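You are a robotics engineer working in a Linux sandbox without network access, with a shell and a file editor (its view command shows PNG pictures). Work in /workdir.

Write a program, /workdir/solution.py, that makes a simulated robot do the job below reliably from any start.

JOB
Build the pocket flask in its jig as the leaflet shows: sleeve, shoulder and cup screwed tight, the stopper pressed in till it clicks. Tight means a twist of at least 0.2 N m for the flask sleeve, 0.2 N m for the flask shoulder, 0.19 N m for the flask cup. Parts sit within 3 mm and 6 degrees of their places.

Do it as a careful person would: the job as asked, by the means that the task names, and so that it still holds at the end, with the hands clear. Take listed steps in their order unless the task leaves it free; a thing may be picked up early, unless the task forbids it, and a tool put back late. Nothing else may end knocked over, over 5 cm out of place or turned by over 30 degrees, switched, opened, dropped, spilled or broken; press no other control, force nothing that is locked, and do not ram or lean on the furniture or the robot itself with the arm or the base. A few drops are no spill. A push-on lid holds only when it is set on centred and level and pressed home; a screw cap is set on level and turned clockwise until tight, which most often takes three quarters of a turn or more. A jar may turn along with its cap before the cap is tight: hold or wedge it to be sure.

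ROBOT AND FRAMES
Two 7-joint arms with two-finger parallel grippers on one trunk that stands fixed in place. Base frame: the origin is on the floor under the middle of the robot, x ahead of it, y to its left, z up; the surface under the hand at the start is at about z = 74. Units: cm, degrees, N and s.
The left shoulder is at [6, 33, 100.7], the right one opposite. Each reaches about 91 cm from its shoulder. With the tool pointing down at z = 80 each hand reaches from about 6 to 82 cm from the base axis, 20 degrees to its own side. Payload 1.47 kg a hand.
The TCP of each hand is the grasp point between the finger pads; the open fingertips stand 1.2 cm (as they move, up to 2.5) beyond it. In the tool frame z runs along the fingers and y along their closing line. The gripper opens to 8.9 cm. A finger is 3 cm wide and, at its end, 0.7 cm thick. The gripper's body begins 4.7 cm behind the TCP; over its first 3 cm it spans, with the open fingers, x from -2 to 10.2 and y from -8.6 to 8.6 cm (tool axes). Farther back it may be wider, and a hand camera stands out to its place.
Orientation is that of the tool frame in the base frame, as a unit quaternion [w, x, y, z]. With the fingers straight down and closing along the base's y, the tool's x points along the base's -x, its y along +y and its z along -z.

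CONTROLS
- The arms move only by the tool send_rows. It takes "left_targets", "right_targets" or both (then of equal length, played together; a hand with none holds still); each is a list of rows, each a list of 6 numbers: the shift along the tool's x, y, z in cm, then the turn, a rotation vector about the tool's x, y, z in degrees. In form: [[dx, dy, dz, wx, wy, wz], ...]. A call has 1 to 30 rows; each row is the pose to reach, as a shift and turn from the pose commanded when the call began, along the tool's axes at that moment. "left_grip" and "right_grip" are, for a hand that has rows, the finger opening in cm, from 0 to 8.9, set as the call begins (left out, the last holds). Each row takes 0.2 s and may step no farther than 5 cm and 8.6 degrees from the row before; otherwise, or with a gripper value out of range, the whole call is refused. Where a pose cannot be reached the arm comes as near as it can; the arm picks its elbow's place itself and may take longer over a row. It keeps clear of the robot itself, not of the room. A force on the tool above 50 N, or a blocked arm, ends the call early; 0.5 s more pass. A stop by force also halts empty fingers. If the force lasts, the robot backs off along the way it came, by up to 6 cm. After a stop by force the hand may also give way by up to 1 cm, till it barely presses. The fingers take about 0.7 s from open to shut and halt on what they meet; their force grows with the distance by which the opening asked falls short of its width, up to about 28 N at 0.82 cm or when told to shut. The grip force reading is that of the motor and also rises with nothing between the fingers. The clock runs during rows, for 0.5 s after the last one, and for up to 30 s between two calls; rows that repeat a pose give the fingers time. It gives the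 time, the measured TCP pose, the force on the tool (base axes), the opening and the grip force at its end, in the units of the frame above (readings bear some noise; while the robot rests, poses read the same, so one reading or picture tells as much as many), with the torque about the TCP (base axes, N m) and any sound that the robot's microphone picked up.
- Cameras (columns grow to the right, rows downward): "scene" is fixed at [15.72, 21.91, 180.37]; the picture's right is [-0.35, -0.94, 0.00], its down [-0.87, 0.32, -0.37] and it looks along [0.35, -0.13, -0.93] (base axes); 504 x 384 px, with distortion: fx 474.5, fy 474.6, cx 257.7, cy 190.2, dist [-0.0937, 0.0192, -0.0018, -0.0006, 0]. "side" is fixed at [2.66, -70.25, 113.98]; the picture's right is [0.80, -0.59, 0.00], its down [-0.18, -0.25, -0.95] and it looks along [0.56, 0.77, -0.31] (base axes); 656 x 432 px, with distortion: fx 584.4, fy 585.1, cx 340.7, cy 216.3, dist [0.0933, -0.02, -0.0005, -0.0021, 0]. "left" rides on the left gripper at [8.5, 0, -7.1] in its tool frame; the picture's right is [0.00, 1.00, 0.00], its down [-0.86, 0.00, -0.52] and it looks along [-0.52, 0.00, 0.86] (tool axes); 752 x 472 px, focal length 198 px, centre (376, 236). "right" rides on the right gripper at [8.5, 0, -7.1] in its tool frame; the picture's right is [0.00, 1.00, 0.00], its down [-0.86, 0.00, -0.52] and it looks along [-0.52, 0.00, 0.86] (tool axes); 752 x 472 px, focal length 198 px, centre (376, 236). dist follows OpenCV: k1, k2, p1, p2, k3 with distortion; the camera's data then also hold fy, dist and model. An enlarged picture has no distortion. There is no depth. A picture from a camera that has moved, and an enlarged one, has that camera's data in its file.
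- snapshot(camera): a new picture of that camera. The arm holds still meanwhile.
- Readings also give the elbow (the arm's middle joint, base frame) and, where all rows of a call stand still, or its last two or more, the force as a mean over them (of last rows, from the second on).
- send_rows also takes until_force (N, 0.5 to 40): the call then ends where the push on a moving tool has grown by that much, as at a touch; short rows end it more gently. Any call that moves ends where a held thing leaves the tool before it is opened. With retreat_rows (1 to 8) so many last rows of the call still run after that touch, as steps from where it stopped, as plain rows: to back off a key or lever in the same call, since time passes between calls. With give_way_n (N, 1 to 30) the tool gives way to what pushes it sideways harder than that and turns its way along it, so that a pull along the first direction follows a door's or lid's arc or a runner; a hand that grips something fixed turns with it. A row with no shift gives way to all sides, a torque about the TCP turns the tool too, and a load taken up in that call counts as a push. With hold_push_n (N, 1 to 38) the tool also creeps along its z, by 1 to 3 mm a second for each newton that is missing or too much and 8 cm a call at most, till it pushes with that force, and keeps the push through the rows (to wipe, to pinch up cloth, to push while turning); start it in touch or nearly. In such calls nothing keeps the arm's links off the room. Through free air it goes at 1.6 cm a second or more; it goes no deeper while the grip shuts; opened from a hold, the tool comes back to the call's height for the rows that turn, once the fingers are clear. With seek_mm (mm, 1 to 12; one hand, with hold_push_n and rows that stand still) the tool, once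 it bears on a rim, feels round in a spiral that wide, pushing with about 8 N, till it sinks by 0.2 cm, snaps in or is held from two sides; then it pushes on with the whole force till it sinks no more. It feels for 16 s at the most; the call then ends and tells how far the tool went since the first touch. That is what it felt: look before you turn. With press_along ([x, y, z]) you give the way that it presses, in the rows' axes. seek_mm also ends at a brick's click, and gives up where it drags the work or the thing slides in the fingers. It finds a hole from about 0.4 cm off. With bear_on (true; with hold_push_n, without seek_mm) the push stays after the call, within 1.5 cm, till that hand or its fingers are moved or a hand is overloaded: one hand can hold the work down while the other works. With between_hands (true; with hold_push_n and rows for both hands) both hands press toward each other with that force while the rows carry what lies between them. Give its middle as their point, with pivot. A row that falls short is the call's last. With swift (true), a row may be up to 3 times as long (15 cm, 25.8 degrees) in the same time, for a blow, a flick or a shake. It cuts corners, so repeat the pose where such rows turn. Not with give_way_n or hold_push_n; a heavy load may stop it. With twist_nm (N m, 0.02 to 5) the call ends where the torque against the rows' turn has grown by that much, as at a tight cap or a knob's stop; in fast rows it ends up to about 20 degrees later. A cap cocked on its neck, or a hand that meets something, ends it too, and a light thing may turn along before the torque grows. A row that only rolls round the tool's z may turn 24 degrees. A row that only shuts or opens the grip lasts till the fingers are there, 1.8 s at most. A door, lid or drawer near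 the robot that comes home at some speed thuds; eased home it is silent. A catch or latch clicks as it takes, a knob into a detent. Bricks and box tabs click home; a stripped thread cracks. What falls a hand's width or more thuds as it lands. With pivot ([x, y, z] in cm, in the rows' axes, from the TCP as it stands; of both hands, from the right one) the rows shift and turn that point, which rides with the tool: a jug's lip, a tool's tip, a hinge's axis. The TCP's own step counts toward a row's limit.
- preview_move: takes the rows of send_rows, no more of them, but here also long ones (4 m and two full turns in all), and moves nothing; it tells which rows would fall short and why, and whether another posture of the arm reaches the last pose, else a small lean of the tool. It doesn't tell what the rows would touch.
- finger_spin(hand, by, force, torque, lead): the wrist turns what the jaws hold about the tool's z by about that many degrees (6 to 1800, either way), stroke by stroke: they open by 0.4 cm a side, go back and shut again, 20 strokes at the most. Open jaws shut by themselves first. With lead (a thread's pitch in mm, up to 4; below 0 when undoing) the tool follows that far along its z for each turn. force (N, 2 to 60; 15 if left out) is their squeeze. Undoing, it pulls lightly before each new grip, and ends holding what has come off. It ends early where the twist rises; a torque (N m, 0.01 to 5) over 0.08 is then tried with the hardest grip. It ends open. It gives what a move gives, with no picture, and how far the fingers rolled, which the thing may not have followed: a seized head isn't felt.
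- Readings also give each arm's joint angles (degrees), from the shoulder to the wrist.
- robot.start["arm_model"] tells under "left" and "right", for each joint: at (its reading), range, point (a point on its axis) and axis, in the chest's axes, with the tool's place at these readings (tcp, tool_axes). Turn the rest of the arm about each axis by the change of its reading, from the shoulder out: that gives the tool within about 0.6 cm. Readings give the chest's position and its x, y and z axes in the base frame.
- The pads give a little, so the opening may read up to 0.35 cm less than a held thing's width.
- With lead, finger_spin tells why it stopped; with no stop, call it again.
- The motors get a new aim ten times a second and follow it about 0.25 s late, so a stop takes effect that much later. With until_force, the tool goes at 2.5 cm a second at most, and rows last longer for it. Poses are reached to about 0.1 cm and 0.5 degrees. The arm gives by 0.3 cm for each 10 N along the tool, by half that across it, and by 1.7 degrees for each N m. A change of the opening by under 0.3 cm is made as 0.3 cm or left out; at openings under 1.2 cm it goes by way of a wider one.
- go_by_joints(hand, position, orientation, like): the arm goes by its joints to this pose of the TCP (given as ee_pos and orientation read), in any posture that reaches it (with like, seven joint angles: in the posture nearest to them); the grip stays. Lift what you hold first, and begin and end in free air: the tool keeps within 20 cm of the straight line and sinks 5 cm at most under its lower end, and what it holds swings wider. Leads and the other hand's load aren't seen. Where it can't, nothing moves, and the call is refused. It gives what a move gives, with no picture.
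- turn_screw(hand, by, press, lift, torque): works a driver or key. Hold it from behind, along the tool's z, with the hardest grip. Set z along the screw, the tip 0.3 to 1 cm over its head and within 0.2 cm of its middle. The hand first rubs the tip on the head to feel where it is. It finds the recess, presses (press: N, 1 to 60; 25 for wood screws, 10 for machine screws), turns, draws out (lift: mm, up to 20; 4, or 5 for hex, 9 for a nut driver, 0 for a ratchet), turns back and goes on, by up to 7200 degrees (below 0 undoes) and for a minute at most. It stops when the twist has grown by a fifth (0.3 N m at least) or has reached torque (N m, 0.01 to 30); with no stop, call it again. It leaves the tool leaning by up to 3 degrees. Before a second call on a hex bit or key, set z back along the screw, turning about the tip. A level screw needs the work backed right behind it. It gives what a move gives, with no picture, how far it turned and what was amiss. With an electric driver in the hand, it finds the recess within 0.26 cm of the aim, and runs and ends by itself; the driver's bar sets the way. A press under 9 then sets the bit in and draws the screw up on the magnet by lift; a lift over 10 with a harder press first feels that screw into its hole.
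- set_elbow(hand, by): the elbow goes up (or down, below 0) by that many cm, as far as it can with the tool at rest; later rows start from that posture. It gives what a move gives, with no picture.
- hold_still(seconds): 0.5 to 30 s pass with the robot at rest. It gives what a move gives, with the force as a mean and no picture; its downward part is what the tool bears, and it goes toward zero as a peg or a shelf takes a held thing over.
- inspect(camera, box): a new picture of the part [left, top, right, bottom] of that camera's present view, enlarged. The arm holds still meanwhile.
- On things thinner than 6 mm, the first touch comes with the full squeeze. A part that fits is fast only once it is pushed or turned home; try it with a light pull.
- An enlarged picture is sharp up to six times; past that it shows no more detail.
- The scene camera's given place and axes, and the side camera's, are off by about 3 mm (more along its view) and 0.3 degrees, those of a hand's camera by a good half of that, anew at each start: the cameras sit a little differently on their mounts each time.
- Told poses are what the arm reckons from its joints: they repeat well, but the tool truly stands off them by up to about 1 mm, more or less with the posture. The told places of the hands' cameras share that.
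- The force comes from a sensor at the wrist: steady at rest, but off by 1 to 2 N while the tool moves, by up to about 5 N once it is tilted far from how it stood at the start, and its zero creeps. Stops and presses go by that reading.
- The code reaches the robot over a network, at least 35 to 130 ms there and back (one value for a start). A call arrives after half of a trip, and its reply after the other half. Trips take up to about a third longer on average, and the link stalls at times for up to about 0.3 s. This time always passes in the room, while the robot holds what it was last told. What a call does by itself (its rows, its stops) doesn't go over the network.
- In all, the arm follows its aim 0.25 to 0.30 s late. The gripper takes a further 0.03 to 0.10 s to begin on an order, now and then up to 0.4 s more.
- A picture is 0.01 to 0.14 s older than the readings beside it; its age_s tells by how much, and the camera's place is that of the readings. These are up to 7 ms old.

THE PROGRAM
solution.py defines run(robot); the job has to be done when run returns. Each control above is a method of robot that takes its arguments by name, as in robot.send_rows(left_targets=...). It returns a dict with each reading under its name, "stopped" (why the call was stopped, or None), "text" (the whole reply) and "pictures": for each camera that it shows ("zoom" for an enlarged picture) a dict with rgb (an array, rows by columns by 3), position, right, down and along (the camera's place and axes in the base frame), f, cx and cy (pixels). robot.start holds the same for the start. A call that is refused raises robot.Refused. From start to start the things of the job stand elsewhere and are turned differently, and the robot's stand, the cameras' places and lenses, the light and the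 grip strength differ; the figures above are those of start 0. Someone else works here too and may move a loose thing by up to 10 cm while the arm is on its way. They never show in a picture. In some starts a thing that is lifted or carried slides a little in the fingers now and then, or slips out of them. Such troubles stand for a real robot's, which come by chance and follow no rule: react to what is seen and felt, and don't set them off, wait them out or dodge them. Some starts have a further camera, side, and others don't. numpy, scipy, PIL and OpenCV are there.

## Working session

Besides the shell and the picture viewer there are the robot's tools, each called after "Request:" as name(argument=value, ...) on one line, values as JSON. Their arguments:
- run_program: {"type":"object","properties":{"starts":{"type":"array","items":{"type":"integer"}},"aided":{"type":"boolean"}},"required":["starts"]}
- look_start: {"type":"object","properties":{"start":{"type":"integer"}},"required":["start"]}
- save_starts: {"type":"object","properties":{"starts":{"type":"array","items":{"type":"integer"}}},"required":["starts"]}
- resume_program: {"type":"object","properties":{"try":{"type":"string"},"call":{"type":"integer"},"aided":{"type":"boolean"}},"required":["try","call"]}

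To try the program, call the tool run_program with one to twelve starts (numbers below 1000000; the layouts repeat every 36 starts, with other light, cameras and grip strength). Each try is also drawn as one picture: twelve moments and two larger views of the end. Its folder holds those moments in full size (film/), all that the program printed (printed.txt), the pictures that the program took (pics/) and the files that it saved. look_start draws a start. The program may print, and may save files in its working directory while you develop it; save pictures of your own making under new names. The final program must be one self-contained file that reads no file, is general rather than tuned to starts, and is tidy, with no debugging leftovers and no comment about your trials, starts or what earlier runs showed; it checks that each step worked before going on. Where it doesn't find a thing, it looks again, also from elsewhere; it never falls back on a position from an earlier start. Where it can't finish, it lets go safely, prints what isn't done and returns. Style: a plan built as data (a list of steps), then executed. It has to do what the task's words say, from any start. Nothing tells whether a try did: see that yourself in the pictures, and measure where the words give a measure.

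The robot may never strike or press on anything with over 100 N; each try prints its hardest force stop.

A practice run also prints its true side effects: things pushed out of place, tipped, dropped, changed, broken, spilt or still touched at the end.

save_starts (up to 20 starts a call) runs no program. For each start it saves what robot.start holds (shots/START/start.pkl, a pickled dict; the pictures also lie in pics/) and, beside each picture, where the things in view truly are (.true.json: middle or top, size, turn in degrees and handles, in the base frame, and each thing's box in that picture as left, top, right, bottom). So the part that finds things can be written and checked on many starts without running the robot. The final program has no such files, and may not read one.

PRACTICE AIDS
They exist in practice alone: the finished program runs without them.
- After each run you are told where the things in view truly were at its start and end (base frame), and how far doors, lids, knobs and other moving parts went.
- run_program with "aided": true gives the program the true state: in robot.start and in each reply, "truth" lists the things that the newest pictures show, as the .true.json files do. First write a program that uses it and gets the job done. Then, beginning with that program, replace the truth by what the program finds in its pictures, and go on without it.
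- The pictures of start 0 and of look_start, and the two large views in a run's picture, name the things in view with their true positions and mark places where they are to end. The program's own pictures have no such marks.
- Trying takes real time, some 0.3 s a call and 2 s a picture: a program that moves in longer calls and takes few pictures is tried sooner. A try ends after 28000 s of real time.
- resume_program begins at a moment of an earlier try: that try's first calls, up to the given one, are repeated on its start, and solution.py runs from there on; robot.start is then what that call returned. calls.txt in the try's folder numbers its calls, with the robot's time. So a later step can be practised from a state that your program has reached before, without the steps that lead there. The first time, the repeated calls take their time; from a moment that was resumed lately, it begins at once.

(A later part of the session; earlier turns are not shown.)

```bash
cd /workdir; wc -l src/*.py; cat dev/final.sh; cat dev/build.sh; cat src/h_work.py
```

```text
   113 src/a_geom.py
   203 src/b_shapes.py
   224 src/c_fit.py
   105 src/d_bench.py
   197 src/e_survey.py
   232 src/f_arm.py
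   273 src/g_ways.py
   587 src/h_work.py
  1934 total
#!/bin/bash
# the clean program: no notes, no peeks
cd /workdir; python3 - <<'P'
import glob,re
parts=[open(f).read().strip('\n') for f in sorted(glob.glob('/workdir/src/[a-y]_*.py'))]
text='\n\n\n'.join(parts)+'\n'
text=''.join(l for l in text.splitlines(True) if not re.match(r'\s*self\.(note|peek)\(',l))
open('/workdir/solution.py','w').write(text)
P
python3 -m py_compile solution.py; python3 -m pyflakes solution.py 2>/dev/null; wc solution.py
#!/bin/bash
# usage: build.sh tail.py
cd /workdir; cat src/[a-y]_*.py dev/spy.py dev/hooks.py "$1" > solution.py; python3 -m py_compile solution.py
# ---------------------------------------------------------------- the work

PITCH = 3.5                 # of the threads, mm
LEAST_TWIST = 0.3           # what has to do if the fingers slip before a part's own twist is reached
TRIES = 10
SETBACKS = (Trouble, LookupError, ValueError)           # the last two: a thing or a way that was counted on is missing


class Builder:
    def __init__(self, robot):
        self.robot = robot
        self.arms = [Arm(robot, "left"), Arm(robot, "right")]
        self.bench = Bench()
        self.trusted = False    # whether the loose parts are thought to be where the bench has them
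        self.surveys = 0
        self.built = []         # the parts that are home
        self.holder = None      # the arm that holds a part
        self.load = None        # that part's step
        self.grasp = None       # its pose in the tool frame
        self.handled = set()    # the parts that have been lifted, and so may have fallen
        self.stray = None       # the part last handled, which may have got onto the jig unseen

    @property
    def jig(self):
        return self.bench.things[JIG]

    @property
    def held(self):
        return self.holder.pose @ self.grasp

    def stack(self, without=None):
        return [(shape, self.bench.things[shape]) for shape in [JIG] + self.built if shape is not without]

    # -------- getting about

    def balls(self, arm, opening):
        """The hand and what it holds."""
        hand = hand_balls(round(opening, 1))
        return np.r_[hand, load_balls(self.load.part, self.grasp)] if arm is self.holder else hand

    def travel(self, arm, goal, opening=None):
        """Goes up, across and down by feel to a stance, no higher over the things between than it takes."""
        balls = self.balls(arm, max(opening or 0, arm.opening))

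        def room(stances, doubt=0):
            return self.bench.room([stance.pose for stance in stances], balls, doubt=doubt).min()

        start, goal, routes = arm.stance, arm.unwound(goal), []
        limit = max(STRETCH - 1, *(np.linalg.norm(arm.posture(end.pose)[0]) for end in (start, goal)))
        at_ends = min(1.5, room([start, goal]) - 0.1)
        between = min(1.5, room([start.at_height(125), goal.at_height(125)]) - 0.1)
        for height in start.p[2] + np.arange(0, 45, 1.5):
            stops = [start.at_height(height), goal.at_height(max(height, goal.p[2]))]
            if max(abs(start.tilt), abs(goal.tilt)) > 20 and abs(goal.yaw - start.yaw) > 30:
                stops[1:1] = [Stance(stop.p, stop.yaw) for stop in stops]   # it turns with the fingers down
            up, across, down = ([arm.drawn_in(stance, limit) for stance in leg] for leg in
                                (arm.line(stops[0]), arm.line(*stops[1:], start=stops[0]), arm.line(goal, start=stops[-1])))
            lack = max(at_ends - room(up + down), 0) + max(between - room(across, doubt=2 if arm is self.holder else 10), 0)
            routes.append((lack, up + across, down if height > goal.p[2] + 0.1 else []))
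            if not lack or height > 120:
                break
        lack, over, down = min(routes, key=lambda route: route[0])
        arm.follow(over, opening, ease=True, **({"until_force": 5} if lack else {}))
        arm.follow(down, until_force=5)

    def rest(self, arm):
        """Where a hand waits: up and to its own side."""
        return Stance(np.array([46, max(arm.sign * self.bench.middle + 33, 27) * arm.sign, 103.0]), 180 - 90 * arm.sign)

    def park(self, arm):
        if np.linalg.norm(arm.pose.p - self.rest(arm).p) > 1:
            self.travel(arm, self.rest(arm))
            if abs(arm.read("joint angles")[2]) > 60:
                arm.take_posture(ELBOW_UP)

    def go(self, arm, stance, opening):
        """Brings one hand to a stance, with the other one out of its way."""
        for other in self.arms:
            if other is not arm:
                self.park(other)
        self.travel(arm, stance, opening)

    # -------- looking round

    def view(self, point, side=None):
        """Brings a hand's camera over a point, if it can from the given side; returns that arm."""
        cost, arm, stance = easiest_view(self.bench, self.arms, point, side)
        if cost >= NEVER:
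            raise Trouble("no hand gets there to look")
        self.go(arm, stance, 8.9)
        return arm

    def look_round(self):
        """Pictures of the whole bench from above, half of them by each hand, from other places each time."""
        shift, pictures = (0, 3, -3)[self.surveys % 3], []
        if not self.surveys:
            for arm in self.arms:
                arm.take_posture(ELBOW_UP, self.rest(arm).pose)
        self.surveys += 1
        for arm, (outer, inner) in zip(self.arms, ((28, 4), (-26, 0))):
            for x, y, yaw in [(x, outer, 90) for x in (42, 54, 66)] + [(x, inner, 70) for x in (66, 54, 42)]:
                stance = Stance(np.array([x + shift, y - arm.sign * abs(shift), 101.0]), 180 + yaw * arm.sign, 31)
                self.go(arm, arm.drawn_in(stance, STRETCH - 1), 8.9)
                pictures.append(arm.look())
        return pictures

    def survey(self, wanted):
        """Finds the loose parts, and looks closer at the wanted one and at the liner, whose glass is hard to make out."""
        known = {shape: pose for shape, pose in self.bench.things.items() if shape in FIXTURES + self.built}
        self.trusted = False
        benches = [replace(bench, shunned=self.bench.shunned) for bench in read_bench(self.look_round(), known, wanted)]
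        self.bench, self.arms[0].outermost = benches[0], benches[0].wall - 13.5
        liner = {} if LINER in known or wanted is LINER else {LINER: self.look_closer(LINER)}
        for bench in benches:
            self.bench = bench.having(liner)
            with suppress(Trouble):
                self.look_closer(wanted)
                self.trusted, self.stray = True, None
                return
        raise Unseen(wanted)

    def look_closer(self, part):
        """Makes out how a part lies, if need be from a second side; returns its pose."""
        pose, side = self.bench.things.get(part), None
        for _ in range(2 if pose else 0):
            arm = self.view(np.r_[part.spot(pose)[:2], part.top(pose)], side)
            if self.sight_loose(arm, part, any_way=True):
                return self.bench.things[part]
            side = arm.pose.R[:, 1]
        raise Unseen(part)

    def sight_sleeve(self):
        """Tells the sleeve's top from its bottom by the thread that shows inside."""
        pose = self.bench.things[SLEEVE]
        ends = [(easiest_view(self.bench, self.arms, end([0, 0, SLEEVE.height]), end.axis if lies(end) else None), end)
                for end in (pose, SLEEVE.flipped(pose)) if end.axis[2] > -0.7]
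        for (cost, arm, stance), end in sorted(ends, key=lambda entry: entry[0][0]):
            if cost >= NEVER:
                break
            self.go(arm, stance, 8.9)
            picture = arm.look(end([0, 0, SLEEVE.height]), 5)
            guess, _ = search(picture, SLEEVE_END, end, grid((X, 2.4, 0.12), (Y, 2.4, 0.12)), grid((Z, 6, 2)), 0.12)
            fit = refine([picture], SLEEVE_END, guess, [X, Y, 0.1 * Z], [3 * Z])
            _, thread = search(picture, SLEEVE_THREAD, fit.pose, grid((fit.pose.axis, 0.3, 0.02)), step=0.05)
            self.note("end", round(cost, 1), round(fit.match, 2), round(thread, 2))
            if fit.match > 0.48 and abs(thread - 0.3) > 0.05:
                self.bench.things[SLEEVE] = fit.pose if thread > 0.3 else SLEEVE.flipped(fit.pose)
                return
        raise Unseen(SLEEVE)

    def calibrate(self, arm):
        """Looks at the jig from two opposite sides, which tells its place and how the camera sits."""
        fits, axes = [], []
        for side in (90, 270):
            stance = Stance(self.jig([0, 0, 11]), heading(self.jig.p - arm.shoulder) + side)
            self.go(arm, arm.drawn_in(stance, STRETCH - 1), 7)
            picture = arm.look(self.jig([0, 0, 2]), 5)
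            guess, _ = search(picture, JIG, self.jig, grid((X, 1.2, 0.1), (Y, 1.2, 0.1), (Z, 0.8, 0.2)), grid((Z, 6, 2)))
            fits.append(refine([picture], JIG, guess, [X, Y, Z], [3 * Z]))
            axes.append(picture.tool.R)
        if min(fit.match for fit in fits) < 0.6:
            del self.bench.things[JIG]
            raise Trouble("the jig does not show clearly")
        answer = np.linalg.lstsq(np.vstack([np.c_[X, Y, -R] for R in axes]),
                                 np.concatenate([fit.pose.p - BENCH * Z for fit in fits]), rcond=None)[0]
        arm.mount = arm.mount + answer[2:]
        arm.axis = np.r_[answer[:2], BENCH]
        self.bench.things[JIG] = Pose(arm.axis, fits[-1].pose.R)

    # -------- taking a part

    def sight_loose(self, arm, part, any_way=False):
        """Measures a part's place from close by, with any_way also its tilt; tells whether it showed."""
        pose = self.bench.things[part]
        picture = arm.look(part.middle(pose), np.hypot(part.radius, part.height / 2) + 1.5 + any_way)
        others = self.bench.near(part.middle(pose), without=part)
        if part.long and lies(pose):
            fit = find_lying(picture, part, pose, part is not SLEEVE, others)
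        elif not part.long and part is not RING and (any_way or part in self.handled or not self.bench.stands(part)):
            fit = find_fallen(picture, part, part.spot(pose), others)
        else:
            guess, _ = search(picture, part, pose, grid((X, 1.2, 0.1), (Y, 1.2, 0.1)), grid((Z, 6 * (part is RING), 2)),
                              others=others)
            fit = refine([picture], part, guess, [X, Y], [3 * Z], others)
            if fit.match < 0.55:
                fit = find_askew(picture, part, pose, others)
        self.note("loose", part.name, part.middle(fit.pose), fit.pose.axis, round(fit.match, 2))
        if fit.match < (0.45 if part is LINER else 0.55) or part.middle(fit.pose)[1] > self.bench.wall - 1.2:
            return False
        side_on = not part.long and abs(fit.pose.axis @ unit(picture.eye - part.middle(fit.pose))) < 0.2
        if any_way and side_on and part is not SPRING:      # then either end fits, and so does any pair of straight lines
            return False
        ends_alike = (side_on or part is SPRING) and fit.pose.axis @ pose.axis < -0.5
        self.bench.things[part] = part.flipped(fit.pose) if ends_alike else fit.pose
        return True

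    def shun(self, part, stance, why):
        """Notes that the part could not be taken from this stance, and that it has to be found anew."""
        self.bench.shunned += (stance,)
        self.stray = part if self.bench.on_jig(part) else None
        del self.bench.things[part]
        return Trouble(why)

    def pick(self, way):
        """Takes a part, after a close look at it, and lifts it."""
        step, arm, part, pose = way.step, way.arm, way.step.part, self.bench.things[way.step.part]
        top, yaw, on_jig = part.top(pose), way.pick_yaw, self.bench.on_jig(part)
        self.note("way", part.name, way.arm.side, np.array([way.cost, way.lean, way.pick_yaw, way.put_yaw]), way.goal.p)
        self.go(arm, step.stance(pose, yaw, way.lean).at_height(top + 4.5), step.gap)
        if not on_jig:
            if not self.sight_loose(arm, part):
                raise Unseen(part)
            if angle_between(self.bench.things[part].axis, pose.axis) > 30:
                raise Trouble("it lies otherwise than it seemed to")
            pose = self.bench.things[part]
        stance = step.stance(pose, yaw + wrap(heading(pose.axis) + step.endwise - yaw, 180) * lies(pose), way.lean)
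        arm.move(stance.at_height(top + 3))
        if arm.feel(stance.p, force=4, step=0.45) and arm.pose.p[2] > stance.p[2] + 0.2:
            raise self.shun(part, stance, "the fingers met something beside it")
        self.grasp = arm.pose.inverse @ pose
        self.grasp = self.grasp.shifted(-(self.grasp([0, 0, step.hold])[1] + step.offset) * Y)
        arm.grip(step.width - step.squeeze)
        self.note("grip", arm.opening, arm.read("grip_force"), arm.force)
        if abs(arm.opening - step.width) > 0.4 and not step.soft:
            arm.grip(step.gap - 0.4)
            raise self.shun(part, stance, "the fingers do not hold it as meant")
        if on_jig and step.twist:
            arm.call("finger_spin", by=-720, force=25, lead=-PITCH)
        self.lift(arm, step)

    def lift(self, arm, step):
        self.holder, self.load, self.stray, arm.heard = arm, step, step.part, ""
        self.handled.add(step.part)
        del self.bench.things[step.part]
        arm.move(arm.stance.shifted(3 * Z), step=1.0)

    def sight_held(self):
        """Measures how the part sits in the fingers, in which it may have slid."""
        arm, step, pose = self.holder, self.load, self.held
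        part = step.part.all_round if step.fallen else step.part
        picture = arm.look(part.middle(pose), np.hypot(part.radius, part.height / 2) + 1)
        across = arm.pose.R[:, 1]
        pivot = across * (part is not SPRING)   # its coils would also fit farther off, so it may only slide lengthwise
        ahead = np.cross(pivot, pose.axis)
        squash = np.eye(3) - np.outer(across, across) * step.soft * (1 - (arm.opening + 0.05) / step.width)
        pose = Pose(pose.p, squash @ pose.R)
        turns = [3 * pose.axis] * (step.way_round is not None)
        fit = refine([picture], part, pose, [0.05 * ahead, 0.1 * across, 0.02 * pose.axis], turns)
        if fit.match < 0.7:
            guess, _ = search(picture, part, pose.shifted(-0.4 * pose.axis), grid((ahead, 1.0, 0.1), (pose.axis, 1.2, 0.1)),
                              span(18, 3)[:, None] * pivot)
            slid = refine([picture], part, guess, [ahead, 0.1 * across, pose.axis], [5 * pivot] + turns)
            fit = slid if slid.match > max(0.5, fit.match + 0.15) else fit
        if fit.match < 0.35:
            raise Trouble("it does not show between the fingers")
        pose = Pose(fit.pose.p, Rotation.from_matrix(np.linalg.solve(squash, fit.pose.R)).as_matrix())
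        self.grasp = arm.pose.inverse @ (find_facing(picture, part, pose) if part in (FOOT, RING) else pose)
< truncated lines 281-323 >
...  other = way.cost > 8 and in_the_way(self.bench, part, steps, plan_way)
        if not other:
            return way
        self.carry(choose_way(self.bench, self.arms, other, spots_beside(self.bench, self.arms, other.part, 4)))
        return plan_way(self.bench)

    def set_right(self, steps):
        """Stands the first step's part up if it lies on its side or on its head."""
        part = steps[0].part
        step = replace(steps[0], wall=0.0, soft=part in (CUSHION, SEAL), fallen=not part.long)
        if part is SLEEVE:
            self.sight_sleeve()
        for moves_left in range(4, -1, -1):
            if self.bench.stands(part):
                return
            way = moves_left and self.with_room(part, steps, lambda bench: way_to_right(bench, self.arms, step))
            if not way or not way.arm:
                raise Trouble("it cannot be stood up")
            self.carry(way)
            if part.flat and lies(way.goal):    # it topples over its lower edge
                self.bench.things[part] = resting(part, part.spot(way.goal) - 0.8 * part.radius * unit(way.goal.axis * [1, 1, 0]))
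            if step.fallen:
                self.look_closer(part)

    def bring_within_reach(self, steps):
        """Moves the next part aside if it is hard to take, and before a tall one goes on, all that it would hinder."""
        for k, step in enumerate(steps if steps[0].part.long else steps[:1]):
            if self.bench.stands(step.part):
                self.carry(self.with_room(step.part, steps, lambda bench: way_in_time(bench, self.arms, step, steps[:k])))

    # -------- fitting a part

    def sight_mark(self):
        """Where the holding hand's camera, standing as it does, sees the axis that the part has to go on."""
        arm, mark = self.holder, self.load.mark
        pose = Pose(np.r_[arm.axis[:2], self.bench.things[mark].p[2]], self.bench.things[mark].R)
        picture = arm.look(pose([0, 0, mark.height]), mark.radius + 1)
        others = self.stack(mark) + [(self.load.part, self.held)]
        guess, _ = search(picture, mark, pose, grid((X, 0.25, 0.05), (Y, 0.25, 0.05)), step=0.05, others=others)
        fit = refine([picture], mark, guess, [0.2 * X, 0.2 * Y], others=others, reach=0.08)
        return (fit.pose.p if fit.match > 0.45 else arm.axis)[:2]

    def lower(self, axis, lowest, force):
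        """Lets the held part down along the axis until it meets this force or is at the lowest height."""
        arm = self.holder
        for height in [*np.arange(self.held.p[2] - 4, lowest + 1.5, -4.0), lowest]:
            if arm.feel(np.r_[axis, height] - arm.pose.R @ self.grasp.p, force, step=0.2 if height == lowest else 0.3):
                return

    def hover(self, place):
        """Brings a soft part, which cannot feel its way, to the very place where it is to be let go."""
        self.lower(place[:2], place[2], force=3)
        for _ in range(6):
            miss = self.held.p - place
            self.note("hover", miss)
            if np.hypot(*miss[:2]) < 0.04 and abs(miss[2]) < 0.08:
                return
            self.holder.feel(self.holder.pose.p - miss / 2)     # the arm overshoots such small steps
        if np.linalg.norm(self.held.p - place) > 0.25:
            raise Trouble("the hand does not get it over its seat")

    def seat(self, way):
        """Brings the held part over the jig and lowers it onto its seat, feeling for the way in if it bears on a rim."""
        step, arm, part = way.step, way.arm, way.step.part
        top, rest = self.bench.top, BENCH + step.seat + step.early
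        overs = [arm.drawn_in(aside(step.stance(Pose(np.r_[arm.axis[:2], top + rise]), way.put_yaw, way.lean)), STRETCH)
                 for rise in np.arange(1.7, 14)]
        room = self.bench.room([over.pose for over in overs], self.balls(arm, arm.opening))
        for _ in range(3):
            self.travel(arm, overs[np.minimum(room, 1).argmax()])
            self.sight_held()
            axis = self.sight_mark()
            facing = heading(self.held.R[:, 0])
            turn_by = (wrap(heading(self.jig.R[:, 0]) - facing, 60) if part is FOOT
                       else 0 if step.way_round is None else wrap(step.way_round - facing))
            stance = self.level(np.r_[axis, top + 0.6], turn_by)
            arm.move(stance.at_height(max(stance.p[2] + 1.1, arm.aim.p[2])), stance, step=1.5)
            if step.soft:
                return self.hover(np.r_[axis, rest])
            lowest = rest if part is SPRING else rest - 0.4
            self.lower(axis, lowest, force=3)
            self.note("put", self.held.p - arm.axis, arm.force)
            if self.held.p[2] > rest + 0.2:
                self.lower(axis, lowest, force=9)
                self.note("firm", self.held.p - arm.axis, arm.force)
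            if self.held.p[2] > rest + 0.25:
                arm.bear(8, rows=5, seek_mm=3)
                self.note("seek", self.held.p - arm.axis, arm.force, arm.reading["stopped"])
            if self.held.p[2] < rest + 0.3:
                return
            arm.move(arm.stance.shifted((top + 1.7 - self.held.p[2]) * Z), step=1.0)
        raise Trouble("it does not go down to its seat")

    def press(self):
        arm = self.holder
        for force in (24, 30, 36):
            arm.bear(force, rows=10)
            self.note("press", force, self.held.p - arm.axis, arm.force, arm.heard)
            if "click" in arm.heard or "snap" in arm.heard:
                return
        self.let_go()
        raise Trouble("it does not click")

    def coax(self, step):
        """Draws a soft ring that hangs askew over its neck with the shut fingers' edge, then eases off to let it drop."""
        pose = self.bench.things[step.part]
        hole, uphill = (pose([0, 0, step.part.height]) - self.jig.p) * [1, 1, 0], turn(heading(-pose.axis) * Z) @ X
        stances, extra = [], []
        for slant, side in product((0, 20, -20), (1, -1)):
            stance = Stance(self.jig([0, 0, step.seat + 0.95]), heading(side * uphill) + slant)
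            stances.append(stance.shifted(stance.pose.R @ [1.5 * side, 0, -tip_reach(0)]))
            extra.append(abs(slant) / 30)
        _, arm, stance = easiest(self.bench, self.arms, stances, 0, self.bench.stack, np.array(extra))
        stance = stance.shifted(arm.axis - self.jig.p)
        self.note("coax", arm.side, hole)
        self.go(arm, arm.drawn_in(stance.shifted(hole + 0.3 * uphill + 3 * Z), STRETCH + 0.3), 0)
        arm.feel(stance.p + hole + 0.3 * uphill, force=4, step=0.3)
        for along in (0.3, 1.15, 0.5):
            arm.feel(stance.p + along * uphill, force=4, step=0.05)
            self.note("drag", arm.pose.p - stance.p, arm.force)
        arm.move(arm.drawn_in(arm.stance.shifted(3 * Z), STRETCH + 0.3), step=1.0)

    def grip_anew(self, step):
        """Lets go of the part on the jig and sets the open fingers upright round it; returns the arm that does so."""
        self.let_go()
        rest = (step.seat + step.early) * Z
        stances = [step.stance(Pose(self.jig.p + rest), yaw, 0) for yaw in range(0, 360, 10)]
        _, arm, stance = easiest(self.bench, self.arms, stances, step.gap, self.bench.stack)
        stance = stance.shifted(arm.axis - self.jig.p)
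        self.go(arm, arm.drawn_in(stance.at_height(self.bench.top + 3), STRETCH + 0.3), step.gap)
        arm.feel(stance.p, force=4, step=0.45)
        self.holder, self.grasp = arm, arm.pose.inverse @ Pose(arm.axis + rest)
        return arm

    def screw(self, step):
        """Turns the part until it is tight, with a fresh, upright grip if the hand leans."""
        arm, rolled = self.grip_anew(step) if abs(self.holder.stance.tilt) > 2.5 else self.holder, 0
        for twist in (step.twist, step.twist, LEAST_TWIST, LEAST_TWIST):
            arm.call("finger_spin", by=720, force=25, torque=twist, lead=PITCH)
            rolled += arm.reading["fingers rolled"]
            self.note("spin", self.held.p - arm.axis, rolled, arm.reading["stopped"], arm.force, arm.reading.get("heard"))
            if "twist" in str(arm.reading["stopped"]) and rolled > 400:
                return
        self.let_go()
        raise Trouble("it does not screw down")

    def sight_on_jig(self, step, enough, arm=None):
        """Fits the part on the jig, from several sides until the match is enough; the arm, if given, stands ready to look."""
        part, others, best = step.part, self.stack(), Fit(self.jig, 0.0)
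        for side in [None] * bool(arm) + [Y, -Y]:
            if side is not None:
                arm = self.view(self.jig([0, 0, max(step.seat + part.height, self.bench.top - BENCH)]), side)
            home = Pose(arm.axis + step.seat * Z, turn((step.way_round or 0) * Z))
            picture = arm.look(home([0, 0, part.height]), part.radius + 2 + 0.6 * step.soft)
            shifts = grid((X, 0.3, 0.05), (Y, 0.3, 0.05), (Z, 0.45, 0.15)) + 0.3 * Z
            guess, _ = search(picture, part, home, shifts, step=0.05, others=others)
            if part is RING:
                guess = find_facing(picture, part, guess, others)
            fit = refine([picture], part, guess, [X, Y, Z], [5 * X, 5 * Y, 3 * Z], others)
            if step.soft:
                fit = max(fit, find_hanging(picture, part, home, others), key=lambda fit: fit.match)
            elif fit.match < 0.75:
                askew = find_askew(picture, part, Pose(home.p + 0.6 * Z, guess.R), others)
                fit = askew if askew.match > fit.match + 0.1 else fit
            off = part.middle(fit.pose) - part.middle(home)
            self.note("check", off, round(angle_between(fit.pose.axis, Z), 1), round(heading(fit.pose.R[:, 0]), 1), round(fit.match, 2))
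            if fit.match > best.match and off[2] > -0.3:
                best = Fit(Pose(self.jig([0, 0, step.seat]) + off, fit.pose.R), fit.match)
            if best.match > enough:
                break
        return best

    def check(self, step, arm=None):
        """Makes sure by eye that the part is home; if not, notes where on the jig it lies."""
        home, enough = Pose(self.jig([0, 0, step.seat]), turn((step.way_round or 0) * Z)), 0.7 if step.soft else 0.6
        fit = self.sight_on_jig(step, enough, arm)
        self.peek(step, "after")
        off, turned = fit.pose.p - home.p, step.way_round and wrap(heading(fit.pose.R[:, 0]) - step.way_round)
        if fit.match > enough:
            self.bench.things[step.part] = step.as_found(fit.pose)
            if max(off[2] / 0.27, np.hypot(*off[:2]) / 0.35, angle_between(fit.pose.axis, Z) / 4.5, abs(turned or 0) / 2.5) > step.slack:
                raise Trouble("it sits askew")
        elif not (step.twist or step.pressed):      # those were felt to be home
            del self.bench.things[step.part]
            raise Trouble("it does not show on the jig")
        self.bench.things[step.part] = home

    # -------- the steps

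    def fit(self, steps):
        """One try at the first of these steps, from wherever its part is now."""
        step = steps[0]
        if step.soft and self.bench.on_jig(step.part):
            self.coax(step)
            return self.check(step)
        if self.bench.on_jig(step.part) and not (step.twist or step.pressed):
            with suppress(Trouble):     # from another side it may prove to be home after all
                return self.check(step)
        if not self.bench.on_jig(step.part):
            if not self.trusted or step.part not in self.bench.things:
                self.survey(step.part)
            for arm in self.arms[::-1]:
                if arm.axis is None:
                    self.calibrate(arm)
            self.set_right(steps)
            self.bring_within_reach(steps)
        way = way_home(self.bench, self.arms, step)
        if not way.arm:
            raise Trouble("there is no way to take it")
        self.pick(way)
        self.seat(way)
        if step.pressed:
            self.press()
        if step.twist:
            self.screw(step)
        arm = self.holder
        self.let_go()
        self.check(step, arm)

    def free_hands(self):
        """Sets down what a hand still holds."""
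        arm, step = self.holder, self.load
        if arm and (step.soft or arm.opening > step.width - 0.6):
            self.put_down(way_back(self.bench, arm, step, self.held))
        self.holder = None

    def recover(self, step):
        """After a trouble: frees the hands and finds the part, plainly on the jig, else on the bench, else dimly on the jig."""
        self.free_hands()
        if self.bench.on_jig(step.part):
            return
        fit = self.sight_on_jig(step, 0.78) if self.stray is step.part else Fit(None, 0.0)
        if fit.match <= 0.78:
            try:
                return self.survey(step.part)
            except Trouble:
                if fit.match < 0.6:
                    raise
        self.bench.things[step.part] = step.as_found(fit.pose)

    def build(self, plan):
        """Works through the plan; returns the steps that could not be done."""
        for k, step in enumerate(plan):
            for attempt in range(TRIES):
                try:
                    if attempt:
                        self.recover(step)
                    self.fit(plan[k:])
                    self.built.append(step.part)
                    print(f"{step.part.name}: done")
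                    break
                except SETBACKS as trouble:
                    print(f"{step.part.name}: {trouble}")
                    self.note("TROUBLE", step.part.name, trouble)
            else:
                return plan[k:]
        return []

    def stand_back(self):
        """Leaves the hands empty and clear of the work."""
        for _ in range(2):
            with suppress(*SETBACKS):
                self.free_hands()
                for arm in self.arms:
                    self.park(arm)


PLAN = [
    Step(FOOT, JIG, seat=1.2, hold=1.1, sure=(-22, 0)),
    Step(SPRING, FOOT, seat=2.8, hold=1.0, early=0.65, slack=2.2, sure=(-8, 8)),
    Step(CUSHION, FOOT, seat=4.0, hold=1.1, wall=0.75),
    Step(LINER, CUSHION, seat=4.85, hold=8.0),
    Step(SPACER, LINER, seat=14.7, hold=0.2),
    Step(SLEEVE, JIG, seat=3.4, hold=11.0, early=0.55, twist=0.5),
    Step(SEAL, SPACER, seat=16.75, hold=0.2, early=0.7, soft=True, sure=(-15, 15)),
    Step(SHOULDER, SLEEVE, seat=16.1, hold=0.85, early=0.55, twist=0.5),
    Step(RING, SHOULDER, seat=17.9, hold=0.1, way_round=-89),
    Step(STOPPER, SHOULDER, seat=18.9, hold=1.4, early=0.1, pressed=True),
    Step(BEAKER, RING, seat=19.45, hold=1.0),
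    Step(CUP, RING, seat=18.5, hold=0.9, early=0.55, twist=0.4),
]


def run(robot):
    builder = Builder(robot)
    left = builder.build(PLAN)
    builder.stand_back()
    print("Not done: " + ", ".join(step.part.name for step in left) if left else "The flask is built.")
```

```bash
cd /workdir; cat dev/e18.py; cat /tmp/pre.py; cat dev/e8.py
```

```text
def tamp(s,arm,tag,turn_by=0):
    st=PLAN[8]; top=arm.axis+(st.seat+RING.height+tip_reach(4.9))*Z
    arm.move(replace(arm.stance,yaw=arm.stance.yaw+turn_by).shifted(top+3*Z-arm.pose.p),step=1); arm.grip(4.9)
    hit=arm.feel(top-.3*Z,force=10,step=.2); s.note('tamp',hit,arm.pose.p-top,arm.force)
    arm.move(arm.stance.shifted(3*Z),step=1); arm.grip(7); t=tru(s,arm,tag)
    if turn_by: arm.move(replace(arm.stance,yaw=arm.stance.yaw-turn_by))
    return t
def run(robot):
    s=resumed(robot,8); arm=s.arms[1]; st=PLAN[8]; rest=BENCH+st.seat
    s.holder,s.load=arm,st; s.grasp=arm.pose.inverse@Pose(arm.pose([0,0,tip_reach(st.width)+st.hold]),turn(-90*Z))
    over=arm.stance
    offs=[(np.zeros(2),True)]+[(d*np.array([np.cos(a),np.sin(a)]),f) for d,f in((.15,False),(.25,False),(.18,True)) for a in np.radians([90,270,0,180,45,225])]
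    for off,firm in offs:
        s.sight_held(); axis=s.sight_mark(); s.note('TRIAL',off,firm,'mark',axis-arm.axis[:2],'grasp',s.grasp.p,'tilt %.1f'%angle_between(s.grasp.axis,-Z)); axis=axis+off
        stance=s.level(np.r_[axis,s.bench.top+.6],wrap(-90-heading(s.held.R[:,0])))
        arm.move(stance.at_height(max(stance.p[2]+1.1,arm.aim.p[2])),stance,step=1.5)
        s.lower(axis,rest-.4,force=3); s.note('put',s.held.p-arm.axis,arm.force,arm.read('torque'))
        caught=s.held.p[2]>rest+.2
        if caught: tru(s,arm,'caught')
        if caught and firm: s.lower(axis,rest-.4,force=9); s.note('firm',s.held.p-arm.axis,arm.force); tru(s,arm,'firm')
        s.let_go(); arm.move(Stance(arm.axis+(st.seat+6)*Z,over.yaw)); t=tru(s,arm,'let go')
        if t['foot_top_z'][1]>92.55: t=tamp(s,arm,'tamped')
        if t['foot_top_z'][1]>92.55: t=tamp(s,arm,'tamped across',70)
        if t['foot_top_z'][1]>92.55 or t['foot_top_z'][1]<92: s.note('STUCK'); return
        pose=Pose(np.r_[axis-off,rest],turn(t['yaw']*Z)); g=st.stance(pose,t['yaw']+180,0)
        arm.grip(st.gap); arm.move(g.shifted(3*Z)); arm.feel(g.p,force=4,step=.45); s.grasp=arm.pose.inverse@pose; arm.grip(st.width-st.squeeze)
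        s.bench.things[RING]=pose; s.lift(arm,st); arm.move(arm.stance.at_height(over.p[2]),over,step=1.5)
CAL={'right': [51.4931, 3.9612, 0.0168, 0.0281, 0.2608], 'left': [51.3272, 4.012, -0.0954, 0.0257, 0.1048]} # [0.98, 0.97] [1.0, 0.96]
ARM_MODEL={'left': {'at': [84.64, -34.56, -49.38, 120.99, -25.71, 83.75, -136.34], 'range': [[-175.0, 175.0], [-116.0, 118.0], [-175.0, 175.0], [-3.0, 181.0], [-175.0, 175.0], [-95.0, 178.0], [-175.0, 175.0]], 'point': [[6.0, 33.0, 0.0], [6.0, 33.0, 0.0], [4.45, 49.55, 24.13], [8.68, 47.12, 26.07], [36.13, 25.47, 29.33], [36.13, 25.47, 29.33], [41.64, 20.21, 19.64]], 'axis': [[0.0, 0.0, -1.0], [0.9956, 0.0934, 0.0], [0.053, -0.5648, -0.8235], [0.5899, 0.6831, -0.4306], [-0.718, 0.6877, 0.1075], [0.6918, 0.7221, 0.0009], [-0.0016, 0.0003, 1.0]], 'slides': [False, False, False, False, False, False, False], 'tcp': [41.66, 20.2, 4.66], 'tool_axes': [[-1.0, 0.002, -0.0016], [0.002, 1.0, -0.0003], [0.0016, -0.0003, -1.0]]}, 'right': {'at': [30.81, -5.4, -0.8, 111.54, -0.08, 73.85, -149.95], 'range': [[-175.0, 175.0], [-116.0, 118.0], [-175.0, 175.0], [-3.0, 181.0], [-175.0, 175.0], [-95.0, 178.0], [-175.0, 175.0]], 'point': [[6.0, -33.0, 0.0], [6.0, -33.0, 0.0], [3.63, -34.41, 29.17], [8.16, -31.8, 29.66], [38.51, -14.26, 27.59], [38.51, -14.26, 27.59], [45.09, -10.46, 17.89]], 'axis': [[0.0, 0.0, 1.0], [-0.5123, 0.8588, 0.0], [-0.0808, -0.0482, 0.9956], [-0.5002, 0.8659, 0.0013], [0.8316, 0.4808, -0.2779], [-0.5006, 0.8657, 0.0], [0.0002, 0.0001, -1.0]], 'slides': [False, False, False, False, False, False, False], 'tcp': [45.09, -10.45, 2.91], 'tool_axes': [[-1.0, 0.0002, -0.0002], [0.0002, 1.0, 0.0001], [0.0002, 0.0001, -1.0]]}}

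def resumed(robot,built):
    r=_spy[0]=Spy(robot); r.start=dict(robot.start); r.start['arm_model']=ARM_MODEL; r.start.setdefault('pictures',{})
    r.start.update({k:v for k,v in r.hold_still(seconds=.5).items() if k!='pictures'})
    r.start.update({k:v for k,v in r.send_rows(left_targets=[[0]*6],right_targets=[[0]*6]).items() if k!='pictures'})
    r.start.setdefault('chest position',[0,0,100.7])
    s=Builder(r); J=np.r_[CAL['left'][:2],74]; s.bench=Bench({JIG:Pose(J)},J[1]+54,J[1]-49,J[0]+21,J[0]-24); s.trusted=True; s.surveys=1
    s.arms[0].outermost=s.bench.wall-13.5
    for a in s.arms: a.axis=np.r_[CAL[a.side][:2],74]; a.mount=CAMERA_AT+CAL[a.side][2:]
    for st in PLAN[:built]: s.bench.things[st.part]=Pose(J+st.seat*Z); s.built.append(st.part)
    return s
def tru(s,arm,tag):
    s.robot.inspect(camera=arm.side,box=[226,100,526,290]); t=s.robot.truth['carrying ring']; u=s.robot.truth['flask shoulder']
    s.note('T',tag,'z',t['foot_top_z'],'tilt',t['tilt'],'yaw',t['yaw'],'shoulder',u['centre'],u['tilt']); return t

_read=read_bench
def read_bench(pics,known,wanted):
    keep('survey%03d'%_spy[0].n,pics,dict(_spy[0].truth)); bs=_read(pics,known,wanted); b=bs[0]; J=b.things[JIG].p
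    log('SURVEY',J[:2],'wall %.1f rack %.1f leaflet %.1f'%(b.wall-J[1],b.rack-J[1],b.leaflet-J[0]),wanted.name,*[wanted.middle(x.things[wanted]).round(1) for x in bs])
    log('   ',*['%s%s%s'%(S.name.split()[-1][:5],S.middle(p).round(1),'' if p.axis[2]>.7 else p.axis.round(1)) for S,p in b.things.items() if S in PARTS and S not in known])
    return bs
_run=run
def run(robot):
    _spy[0]=Spy(robot); _run(_spy[0]); log('END')
```

```bash
cd /workdir; sed -n 278,326p src/h_work.py; cat src/f_arm.py
```

```text
    def put_down(self, way):
        """Sets the held part down on the bench at the way's goal."""
        arm, step, goal = way.arm, way.step, way.goal
        stance = step.stance(goal, way.put_yaw, way.lean)
        self.travel(arm, stance.shifted(4 * Z))
        with suppress(Trouble):
            self.sight_held()
        if goal.axis[2] > 0.99:
            stance = self.level(goal.p)
        arm.move(stance.shifted(3 * Z), step=1.5)
        arm.feel(stance.p - (0 if step.soft else 0.2 if step.fallen else 0.6) * Z, step=0.2)
        self.let_go()
        self.bench.things[step.part] = Pose(goal.p, upright(self.bench.things[step.part])) if goal.axis[2] > 0.99 else goal

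    def carry(self, way):
        if way.arm:
            self.pick(way)
            self.put_down(way)

    def with_room(self, part, steps, plan_way):
        """The way that plan_way(bench) gives, if need be after moving a neighbour of the part away."""
        way = plan_way(self.bench)
        other = way.cost > 8 and in_the_way(self.bench, part, steps, plan_way)
        if not other:
            return way
        self.carry(choose_way(self.bench, self.arms, other, spots_beside(self.bench, self.arms, other.part, 4)))
        return plan_way(self.bench)

    def set_right(self, steps):
        """Stands the first step's part up if it lies on its side or on its head."""
        part = steps[0].part
        step = replace(steps[0], wall=0.0, soft=part in (CUSHION, SEAL), fallen=not part.long)
        if part is SLEEVE:
            self.sight_sleeve()
        for moves_left in range(4, -1, -1):
            if self.bench.stands(part):
                return
            way = moves_left and self.with_room(part, steps, lambda bench: way_to_right(bench, self.arms, step))
            if not way or not way.arm:
                raise Trouble("it cannot be stood up")
            self.carry(way)
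            if part.flat and lies(way.goal):    # it topples over its lower edge
                self.bench.things[part] = resting(part, part.spot(way.goal) - 0.8 * part.radius * unit(way.goal.axis * [1, 1, 0]))
            if step.fallen:
                self.look_closer(part)

    def bring_within_reach(self, steps):
        """Moves the next part aside if it is hard to take, and before a tall one goes on, all that it would hinder."""
        for k, step in enumerate(steps if steps[0].part.long else steps[:1]):
# ---------------------------------------------------------------- the arms

UPPER_ARM, FOREARM, WRIST_OFFSET, TOOL_LENGTH = 29.77, 35.12, 7.6, 24.7
STRETCH = 64.3              # the wrist's farthest distance from the shoulder
ELBOW_UP = [0, -15, 0, 120, 0, 75, -90]     # a posture of the joints that is far from all their stops


class Chain:
    """An arm's joints, to foresee where its elbow goes."""

    def __init__(self, model, chest):
        self.at, self.range = np.array(model["at"]), np.array(model["range"])
        self.points, self.axes = np.array(model["point"]) + chest, unit(np.array(model["axis"]))
        self.tool = Pose(np.array(model["tcp"]) + chest, Rotation.from_matrix(np.transpose(model["tool_axes"])).as_matrix())

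    def forward(self, joints):
        """The tool's pose, the joints' places and the Jacobian, in which a radian counts as 20 cm."""
        link, points, axes = Pose(np.zeros(3)), [], []
        for point, axis, angle in zip(self.points, self.axes, joints - self.at):
            points.append(link(point))
            axes.append(link.R @ axis)
            link = link @ Pose(np.zeros(3)).turned(axis * angle, point)
        tool, points, axes = link @ self.tool, np.array(points), np.array(axes)
        return tool, points, np.c_[np.cross(axes, tool.p - points), 20 * axes].T

    def track(self, joints, pose):
        """The joints after they have followed the tool to a pose nearby with the least motion."""
        for _ in range(20):
            tool, _, jacobian = self.forward(joints)
            miss = np.r_[pose.p - tool.p, 20 * cv2.Rodrigues(pose.R @ tool.R.T)[0].ravel()]
            if np.linalg.norm(miss) < 0.02:
                break
            step = np.degrees(jacobian.T @ np.linalg.solve(jacobian @ jacobian.T + np.eye(6), miss))
            joints = joints + step / max(1, np.abs(step).max() / 6)
        return joints

    def swings(self, joints):
        """Other postures for the same tool pose, with the elbow swung to either side."""
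        tool, _, jacobian = self.forward(joints)
        for sign in (1, -1):
            swung, way = joints, sign * np.linalg.svd(jacobian)[2][-1]
            for _ in range(7):
                swung = self.track(swung + 14 * way, tool)
                free = np.linalg.svd(self.forward(swung)[2])[2][-1]
                way = free * np.sign(free @ way)
                yield swung


class Arm:
    def __init__(self, robot, side):
        self.robot, self.side = robot, side
        self.sign = 1 if side == "left" else -1
        self.chain = Chain(robot.start["arm_model"][side], robot.start["chest position"])
        self.shoulder = self.chain.points[0]
        self.outermost = abs(self.shoulder[1]) + 2 if side == "left" else np.inf    # for elbow and wrist
        self.mount, self.axis = CAMERA_AT, None     # the camera in the tool frame; the jig as this arm finds it
        self.reading, self.heard = robot.start, ""
        self.aim = self.pose        # the pose last commanded, from which rows are counted

    def read(self, name):
        return self.reading[f"{self.side}_{name}"]

    @property
    def pose(self):
        w, x, y, z = self.read("orientation")
        return Pose(np.array(self.read("ee_pos")), Rotation.from_quat([x, y, z, w]).as_matrix())

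    @property
    def opening(self):
        return self.read("gripper_width")

    @property
    def force(self):
        return np.array(self.reading.get(self.side + "_mean force", self.read("force")))

    @property
    def stance(self):
        """The commanded pose, with its yaw counted as the last joint stands."""
        yaw = heading(self.aim.R[:, 1]) - 90
        tilt = np.degrees(np.arctan2(self.aim.R[2, 0], -self.aim.R[2, 2]))
        middle = heading(self.aim.p - self.shoulder) + 180 + self.sign * self.read("joint angles")[6]
        return Stance(self.aim.p, middle + wrap(yaw - middle), tilt)

    def unwound(self, stance):
        """The same stance with the yaw that the last joint reaches without passing its stop."""
        middle = heading(stance.p - self.shoulder) + 180
        return Stance(stance.p, middle + wrap(stance.yaw - middle), stance.tilt)

    def posture(self, pose):
        """With the elbow up: the wrist as seen from the shoulder, and the way of the forearm."""
        knuckle = forearm = pose.p - TOOL_LENGTH * pose.axis - self.shoulder
        for _ in range(3):
            wrist = knuckle - WRIST_OFFSET * unit(forearm - (forearm @ pose.axis) * pose.axis)
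            length, way = np.linalg.norm(wrist), unit(wrist)
            cosine = (FOREARM ** 2 + length ** 2 - UPPER_ARM ** 2) / (2 * FOREARM * length)
            bend = np.arccos(np.clip(cosine, -1, 1)) + np.radians(12.4)
            forearm = way * np.cos(bend) - unit(Z - way[2] * way) * np.sin(bend)
        return wrist, forearm

    def strain(self, stance):
        """How near the arm comes to a limit of its joints: 0 at ease, 1 or more where it cannot stand so."""
        wrist, forearm = self.posture(stance.pose)
        local = stance.pose.R.T @ forearm
        level_twist = wrap(stance.yaw - heading(stance.p - self.shoulder) - 180)
        twist = level_twist + wrap(heading(local) - level_twist)
        length = np.linalg.norm(wrist)
        return max(0, 1 + (length - STRETCH) / 2.5, 1 + (23 - length) / 5,
                   1 + (max(abs(twist), abs(level_twist)) - 160) / 30, 1 + (abs(twist - level_twist) - 75) / 30,
                   1 + (20 - angle_between(local, Z)) / 15,
                   1 + (self.sign * (wrist + self.shoulder)[1] - self.outermost - 1.5) / 4)

    def drawn_in(self, stance, limit):
        """The stance, brought toward the shoulder if the wrist would be farther away than the limit."""
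        wrist, _ = self.posture(stance.pose)
        excess = np.hypot(*wrist[:2]) - np.sqrt(max(limit ** 2 - wrist[2] ** 2, 0))
        return stance.shifted(-max(excess, 0) * unit(wrist * [1, 1, 0]))

    def ask(self, control, **arguments):
        try:
            reply = getattr(self.robot, control)(**arguments)
        except self.robot.Refused as refusal:
            raise Trouble(str(refusal)) from None
        self.heard += str(reply.get("heard") or "")
        return reply

    def call(self, control, **arguments):
        """Runs a control that leaves the tool at rest."""
        self.reading = self.ask(control, hand=self.side, **arguments)
        self.aim = self.pose

    def take_posture(self, joints, pose=None):
        """Sets the arm to the posture nearest to these joint angles, with the tool at this pose or where it is."""
        pose = pose or self.pose
        x, y, z, w = Rotation.from_matrix(pose.R).as_quat().tolist()
        with suppress(Trouble):
            self.call("go_by_joints", position=pose.p.tolist(), orientation=[w, x, y, z], like=joints)

    def send(self, poses, grip=None, **options):
        """Plays poses as rows; returns why the call was stopped, if it was."""
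        steps = [self.aim.inverse @ pose for pose in poses]
        options[self.side + "_targets"] = [
            np.r_[step.p, Rotation.from_matrix(step.R).as_rotvec(degrees=True)].tolist() for step in steps]
        if grip is not None:
            options[self.side + "_grip"] = float(np.clip(grip, 0, 8.9))
        self.reading = self.ask("send_rows", **options)
        stopped = self.reading["stopped"]
        self.aim, now = poses[-1], self.pose
        astray = stopped or "hold_push_n" in options or np.linalg.norm(now.p - self.aim.p) > 0.3
        trust = 1.0 if astray else 0.25 if np.linalg.norm(self.force) < 3 else 0.0
        twist = Rotation.from_matrix(now.R @ self.aim.R.T).as_rotvec(degrees=True)
        self.aim = Pose(self.aim.p + trust * (now.p - self.aim.p), turn(trust * twist) @ self.aim.R)
        return stopped

    def line(self, *stops, step=3.6, start=None):
        """Stances in even steps through the stops, from the start or from where the tool stands."""
        stances = [start or self.stance]
        for stop in stops:
            last = np.r_[stances[-1].p, stances[-1].yaw, stances[-1].tilt]
            way = np.r_[stop.p, stop.yaw, stop.tilt] - last
            count = int(np.ceil(max(np.linalg.norm(way[:3]) / step, np.linalg.norm(way[3:]) / 7.5)))
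            stances += [Stance(s[:3], *s[3:]) for s in last + np.outer(np.arange(1, count + 1), way) / max(count, 1)]
        return stances[1:] or stances

    def unease(self, joints, poses):
        """Along a way from this posture: 1 or more with the elbow far out, a joint near its stop or two joints in line."""
        worst = []
        for pose in poses:
            joints = self.chain.track(joints, pose)
            elbow, wrist = self.chain.forward(joints)[1][3:5] - self.shoulder
            aside = abs(unit(np.cross(wrist, Z)) @ elbow)
            margin = np.minimum(joints - self.chain.range[:, 0], self.chain.range[:, 1] - joints).min()
            outward = self.sign * (elbow + self.shoulder)[1] - self.outermost
            worst.append(max(aside / 12, 1 + outward / 3, 1 + (8 - margin) / 30, 1 + (12 - abs(joints[5])) / 20,
                             1 + (35 - np.hypot(joints[1], abs(joints[2]) - 90)) / 30))
        return np.array(worst)

    def ease_elbow(self, poses):
        """Swings the elbow if the way ahead calls for it; tells how many of the poses are then safe to play."""
        joints = np.array(self.read("joint angles"))
        unease = self.unease(joints, poses)
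        if unease.max() > 1:
            ways = [(self.unease(swung, [self.aim] + poses), swung) for swung in self.chain.swings(joints)]
            eased, swung = min(ways, key=lambda way: np.maximum(way[0], 0.7).mean() + 3 * max(way[0][:6].max(), 1))
            if np.maximum(eased, 1).mean() < np.maximum(unease, 1).mean() - 0.002 or eased.max() < 1:
                self.take_posture(swung.tolist())
                unease = self.unease(np.array(self.read("joint angles")), poses)
        return max(3, int(np.argmax(np.r_[unease > max(1, unease[0]), True])))

    def follow(self, stances, grip=None, ease=False, **options):
        """Goes through the stances and comes to rest."""
        poses = [stance.pose for stance in stances]
        while poses:
            count = self.ease_elbow(poses[:28]) if ease else 28
            now, poses = poses[:count], poses[count:]
            stopped = self.send(now + now[-1:] * 2, grip, **options)
            if stopped:
                raise Trouble(stopped)

    def move(self, *stops, step=3.6):
        """Goes straight through stances nearby, turning the short way round."""
        yaw = self.stance.yaw
        self.follow(self.line(*(replace(stop, yaw=yaw + wrap(stop.yaw - yaw)) for stop in stops), step=step))

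    def feel(self, goal, force=3.0, step=0.25):
        """Goes slowly to the goal, allowing for how the tool stands off its aim; tells whether it touched."""
        way = goal - self.pose.p
        count = int(np.clip(np.ceil(np.linalg.norm(way) / step), 1, 28))
        poses = [self.aim.shifted(way * (k + 1) / count) for k in range(count)]
        return bool(self.send(poses + poses[-1:] * 2, until_force=force))

    def bear(self, force, rows, **options):
        """Presses straight down and then rests where that has brought the tool."""
        if not self.send([self.aim] * rows, hold_push_n=force, press_along=(self.aim.R.T @ -Z).tolist(), **options):
            self.take_posture(self.read("joint angles"))

    def grip(self, opening):
        self.send([self.aim] * 4, opening)

    def look(self, point=None, radius=None):
        """A picture from the hand's camera: all it sees, or enlarged round a ball at this point."""
        if point is None:
            shot = self.ask("snapshot", camera=self.side)["pictures"][self.side]
        else:
            local = CAMERA_AXES @ (self.pose.inverse(point) - CAMERA_AT)
            stretch = np.linalg.norm(local) / local[2]
            half = np.clip(FOCAL * radius * stretch / local[2], 40, 235) * MIDDLE / MIDDLE[1]
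            middle = np.clip(MIDDLE + FOCAL * local[:2] / local[2], half, 2 * MIDDLE - half)
            box = [int(v) for v in np.r_[middle - half, middle + half]]
            shot = self.ask("inspect", camera=self.side, box=box)["pictures"]["zoom"]
        return Picture(shot, self.pose.p, self.opening, self.mount)
```

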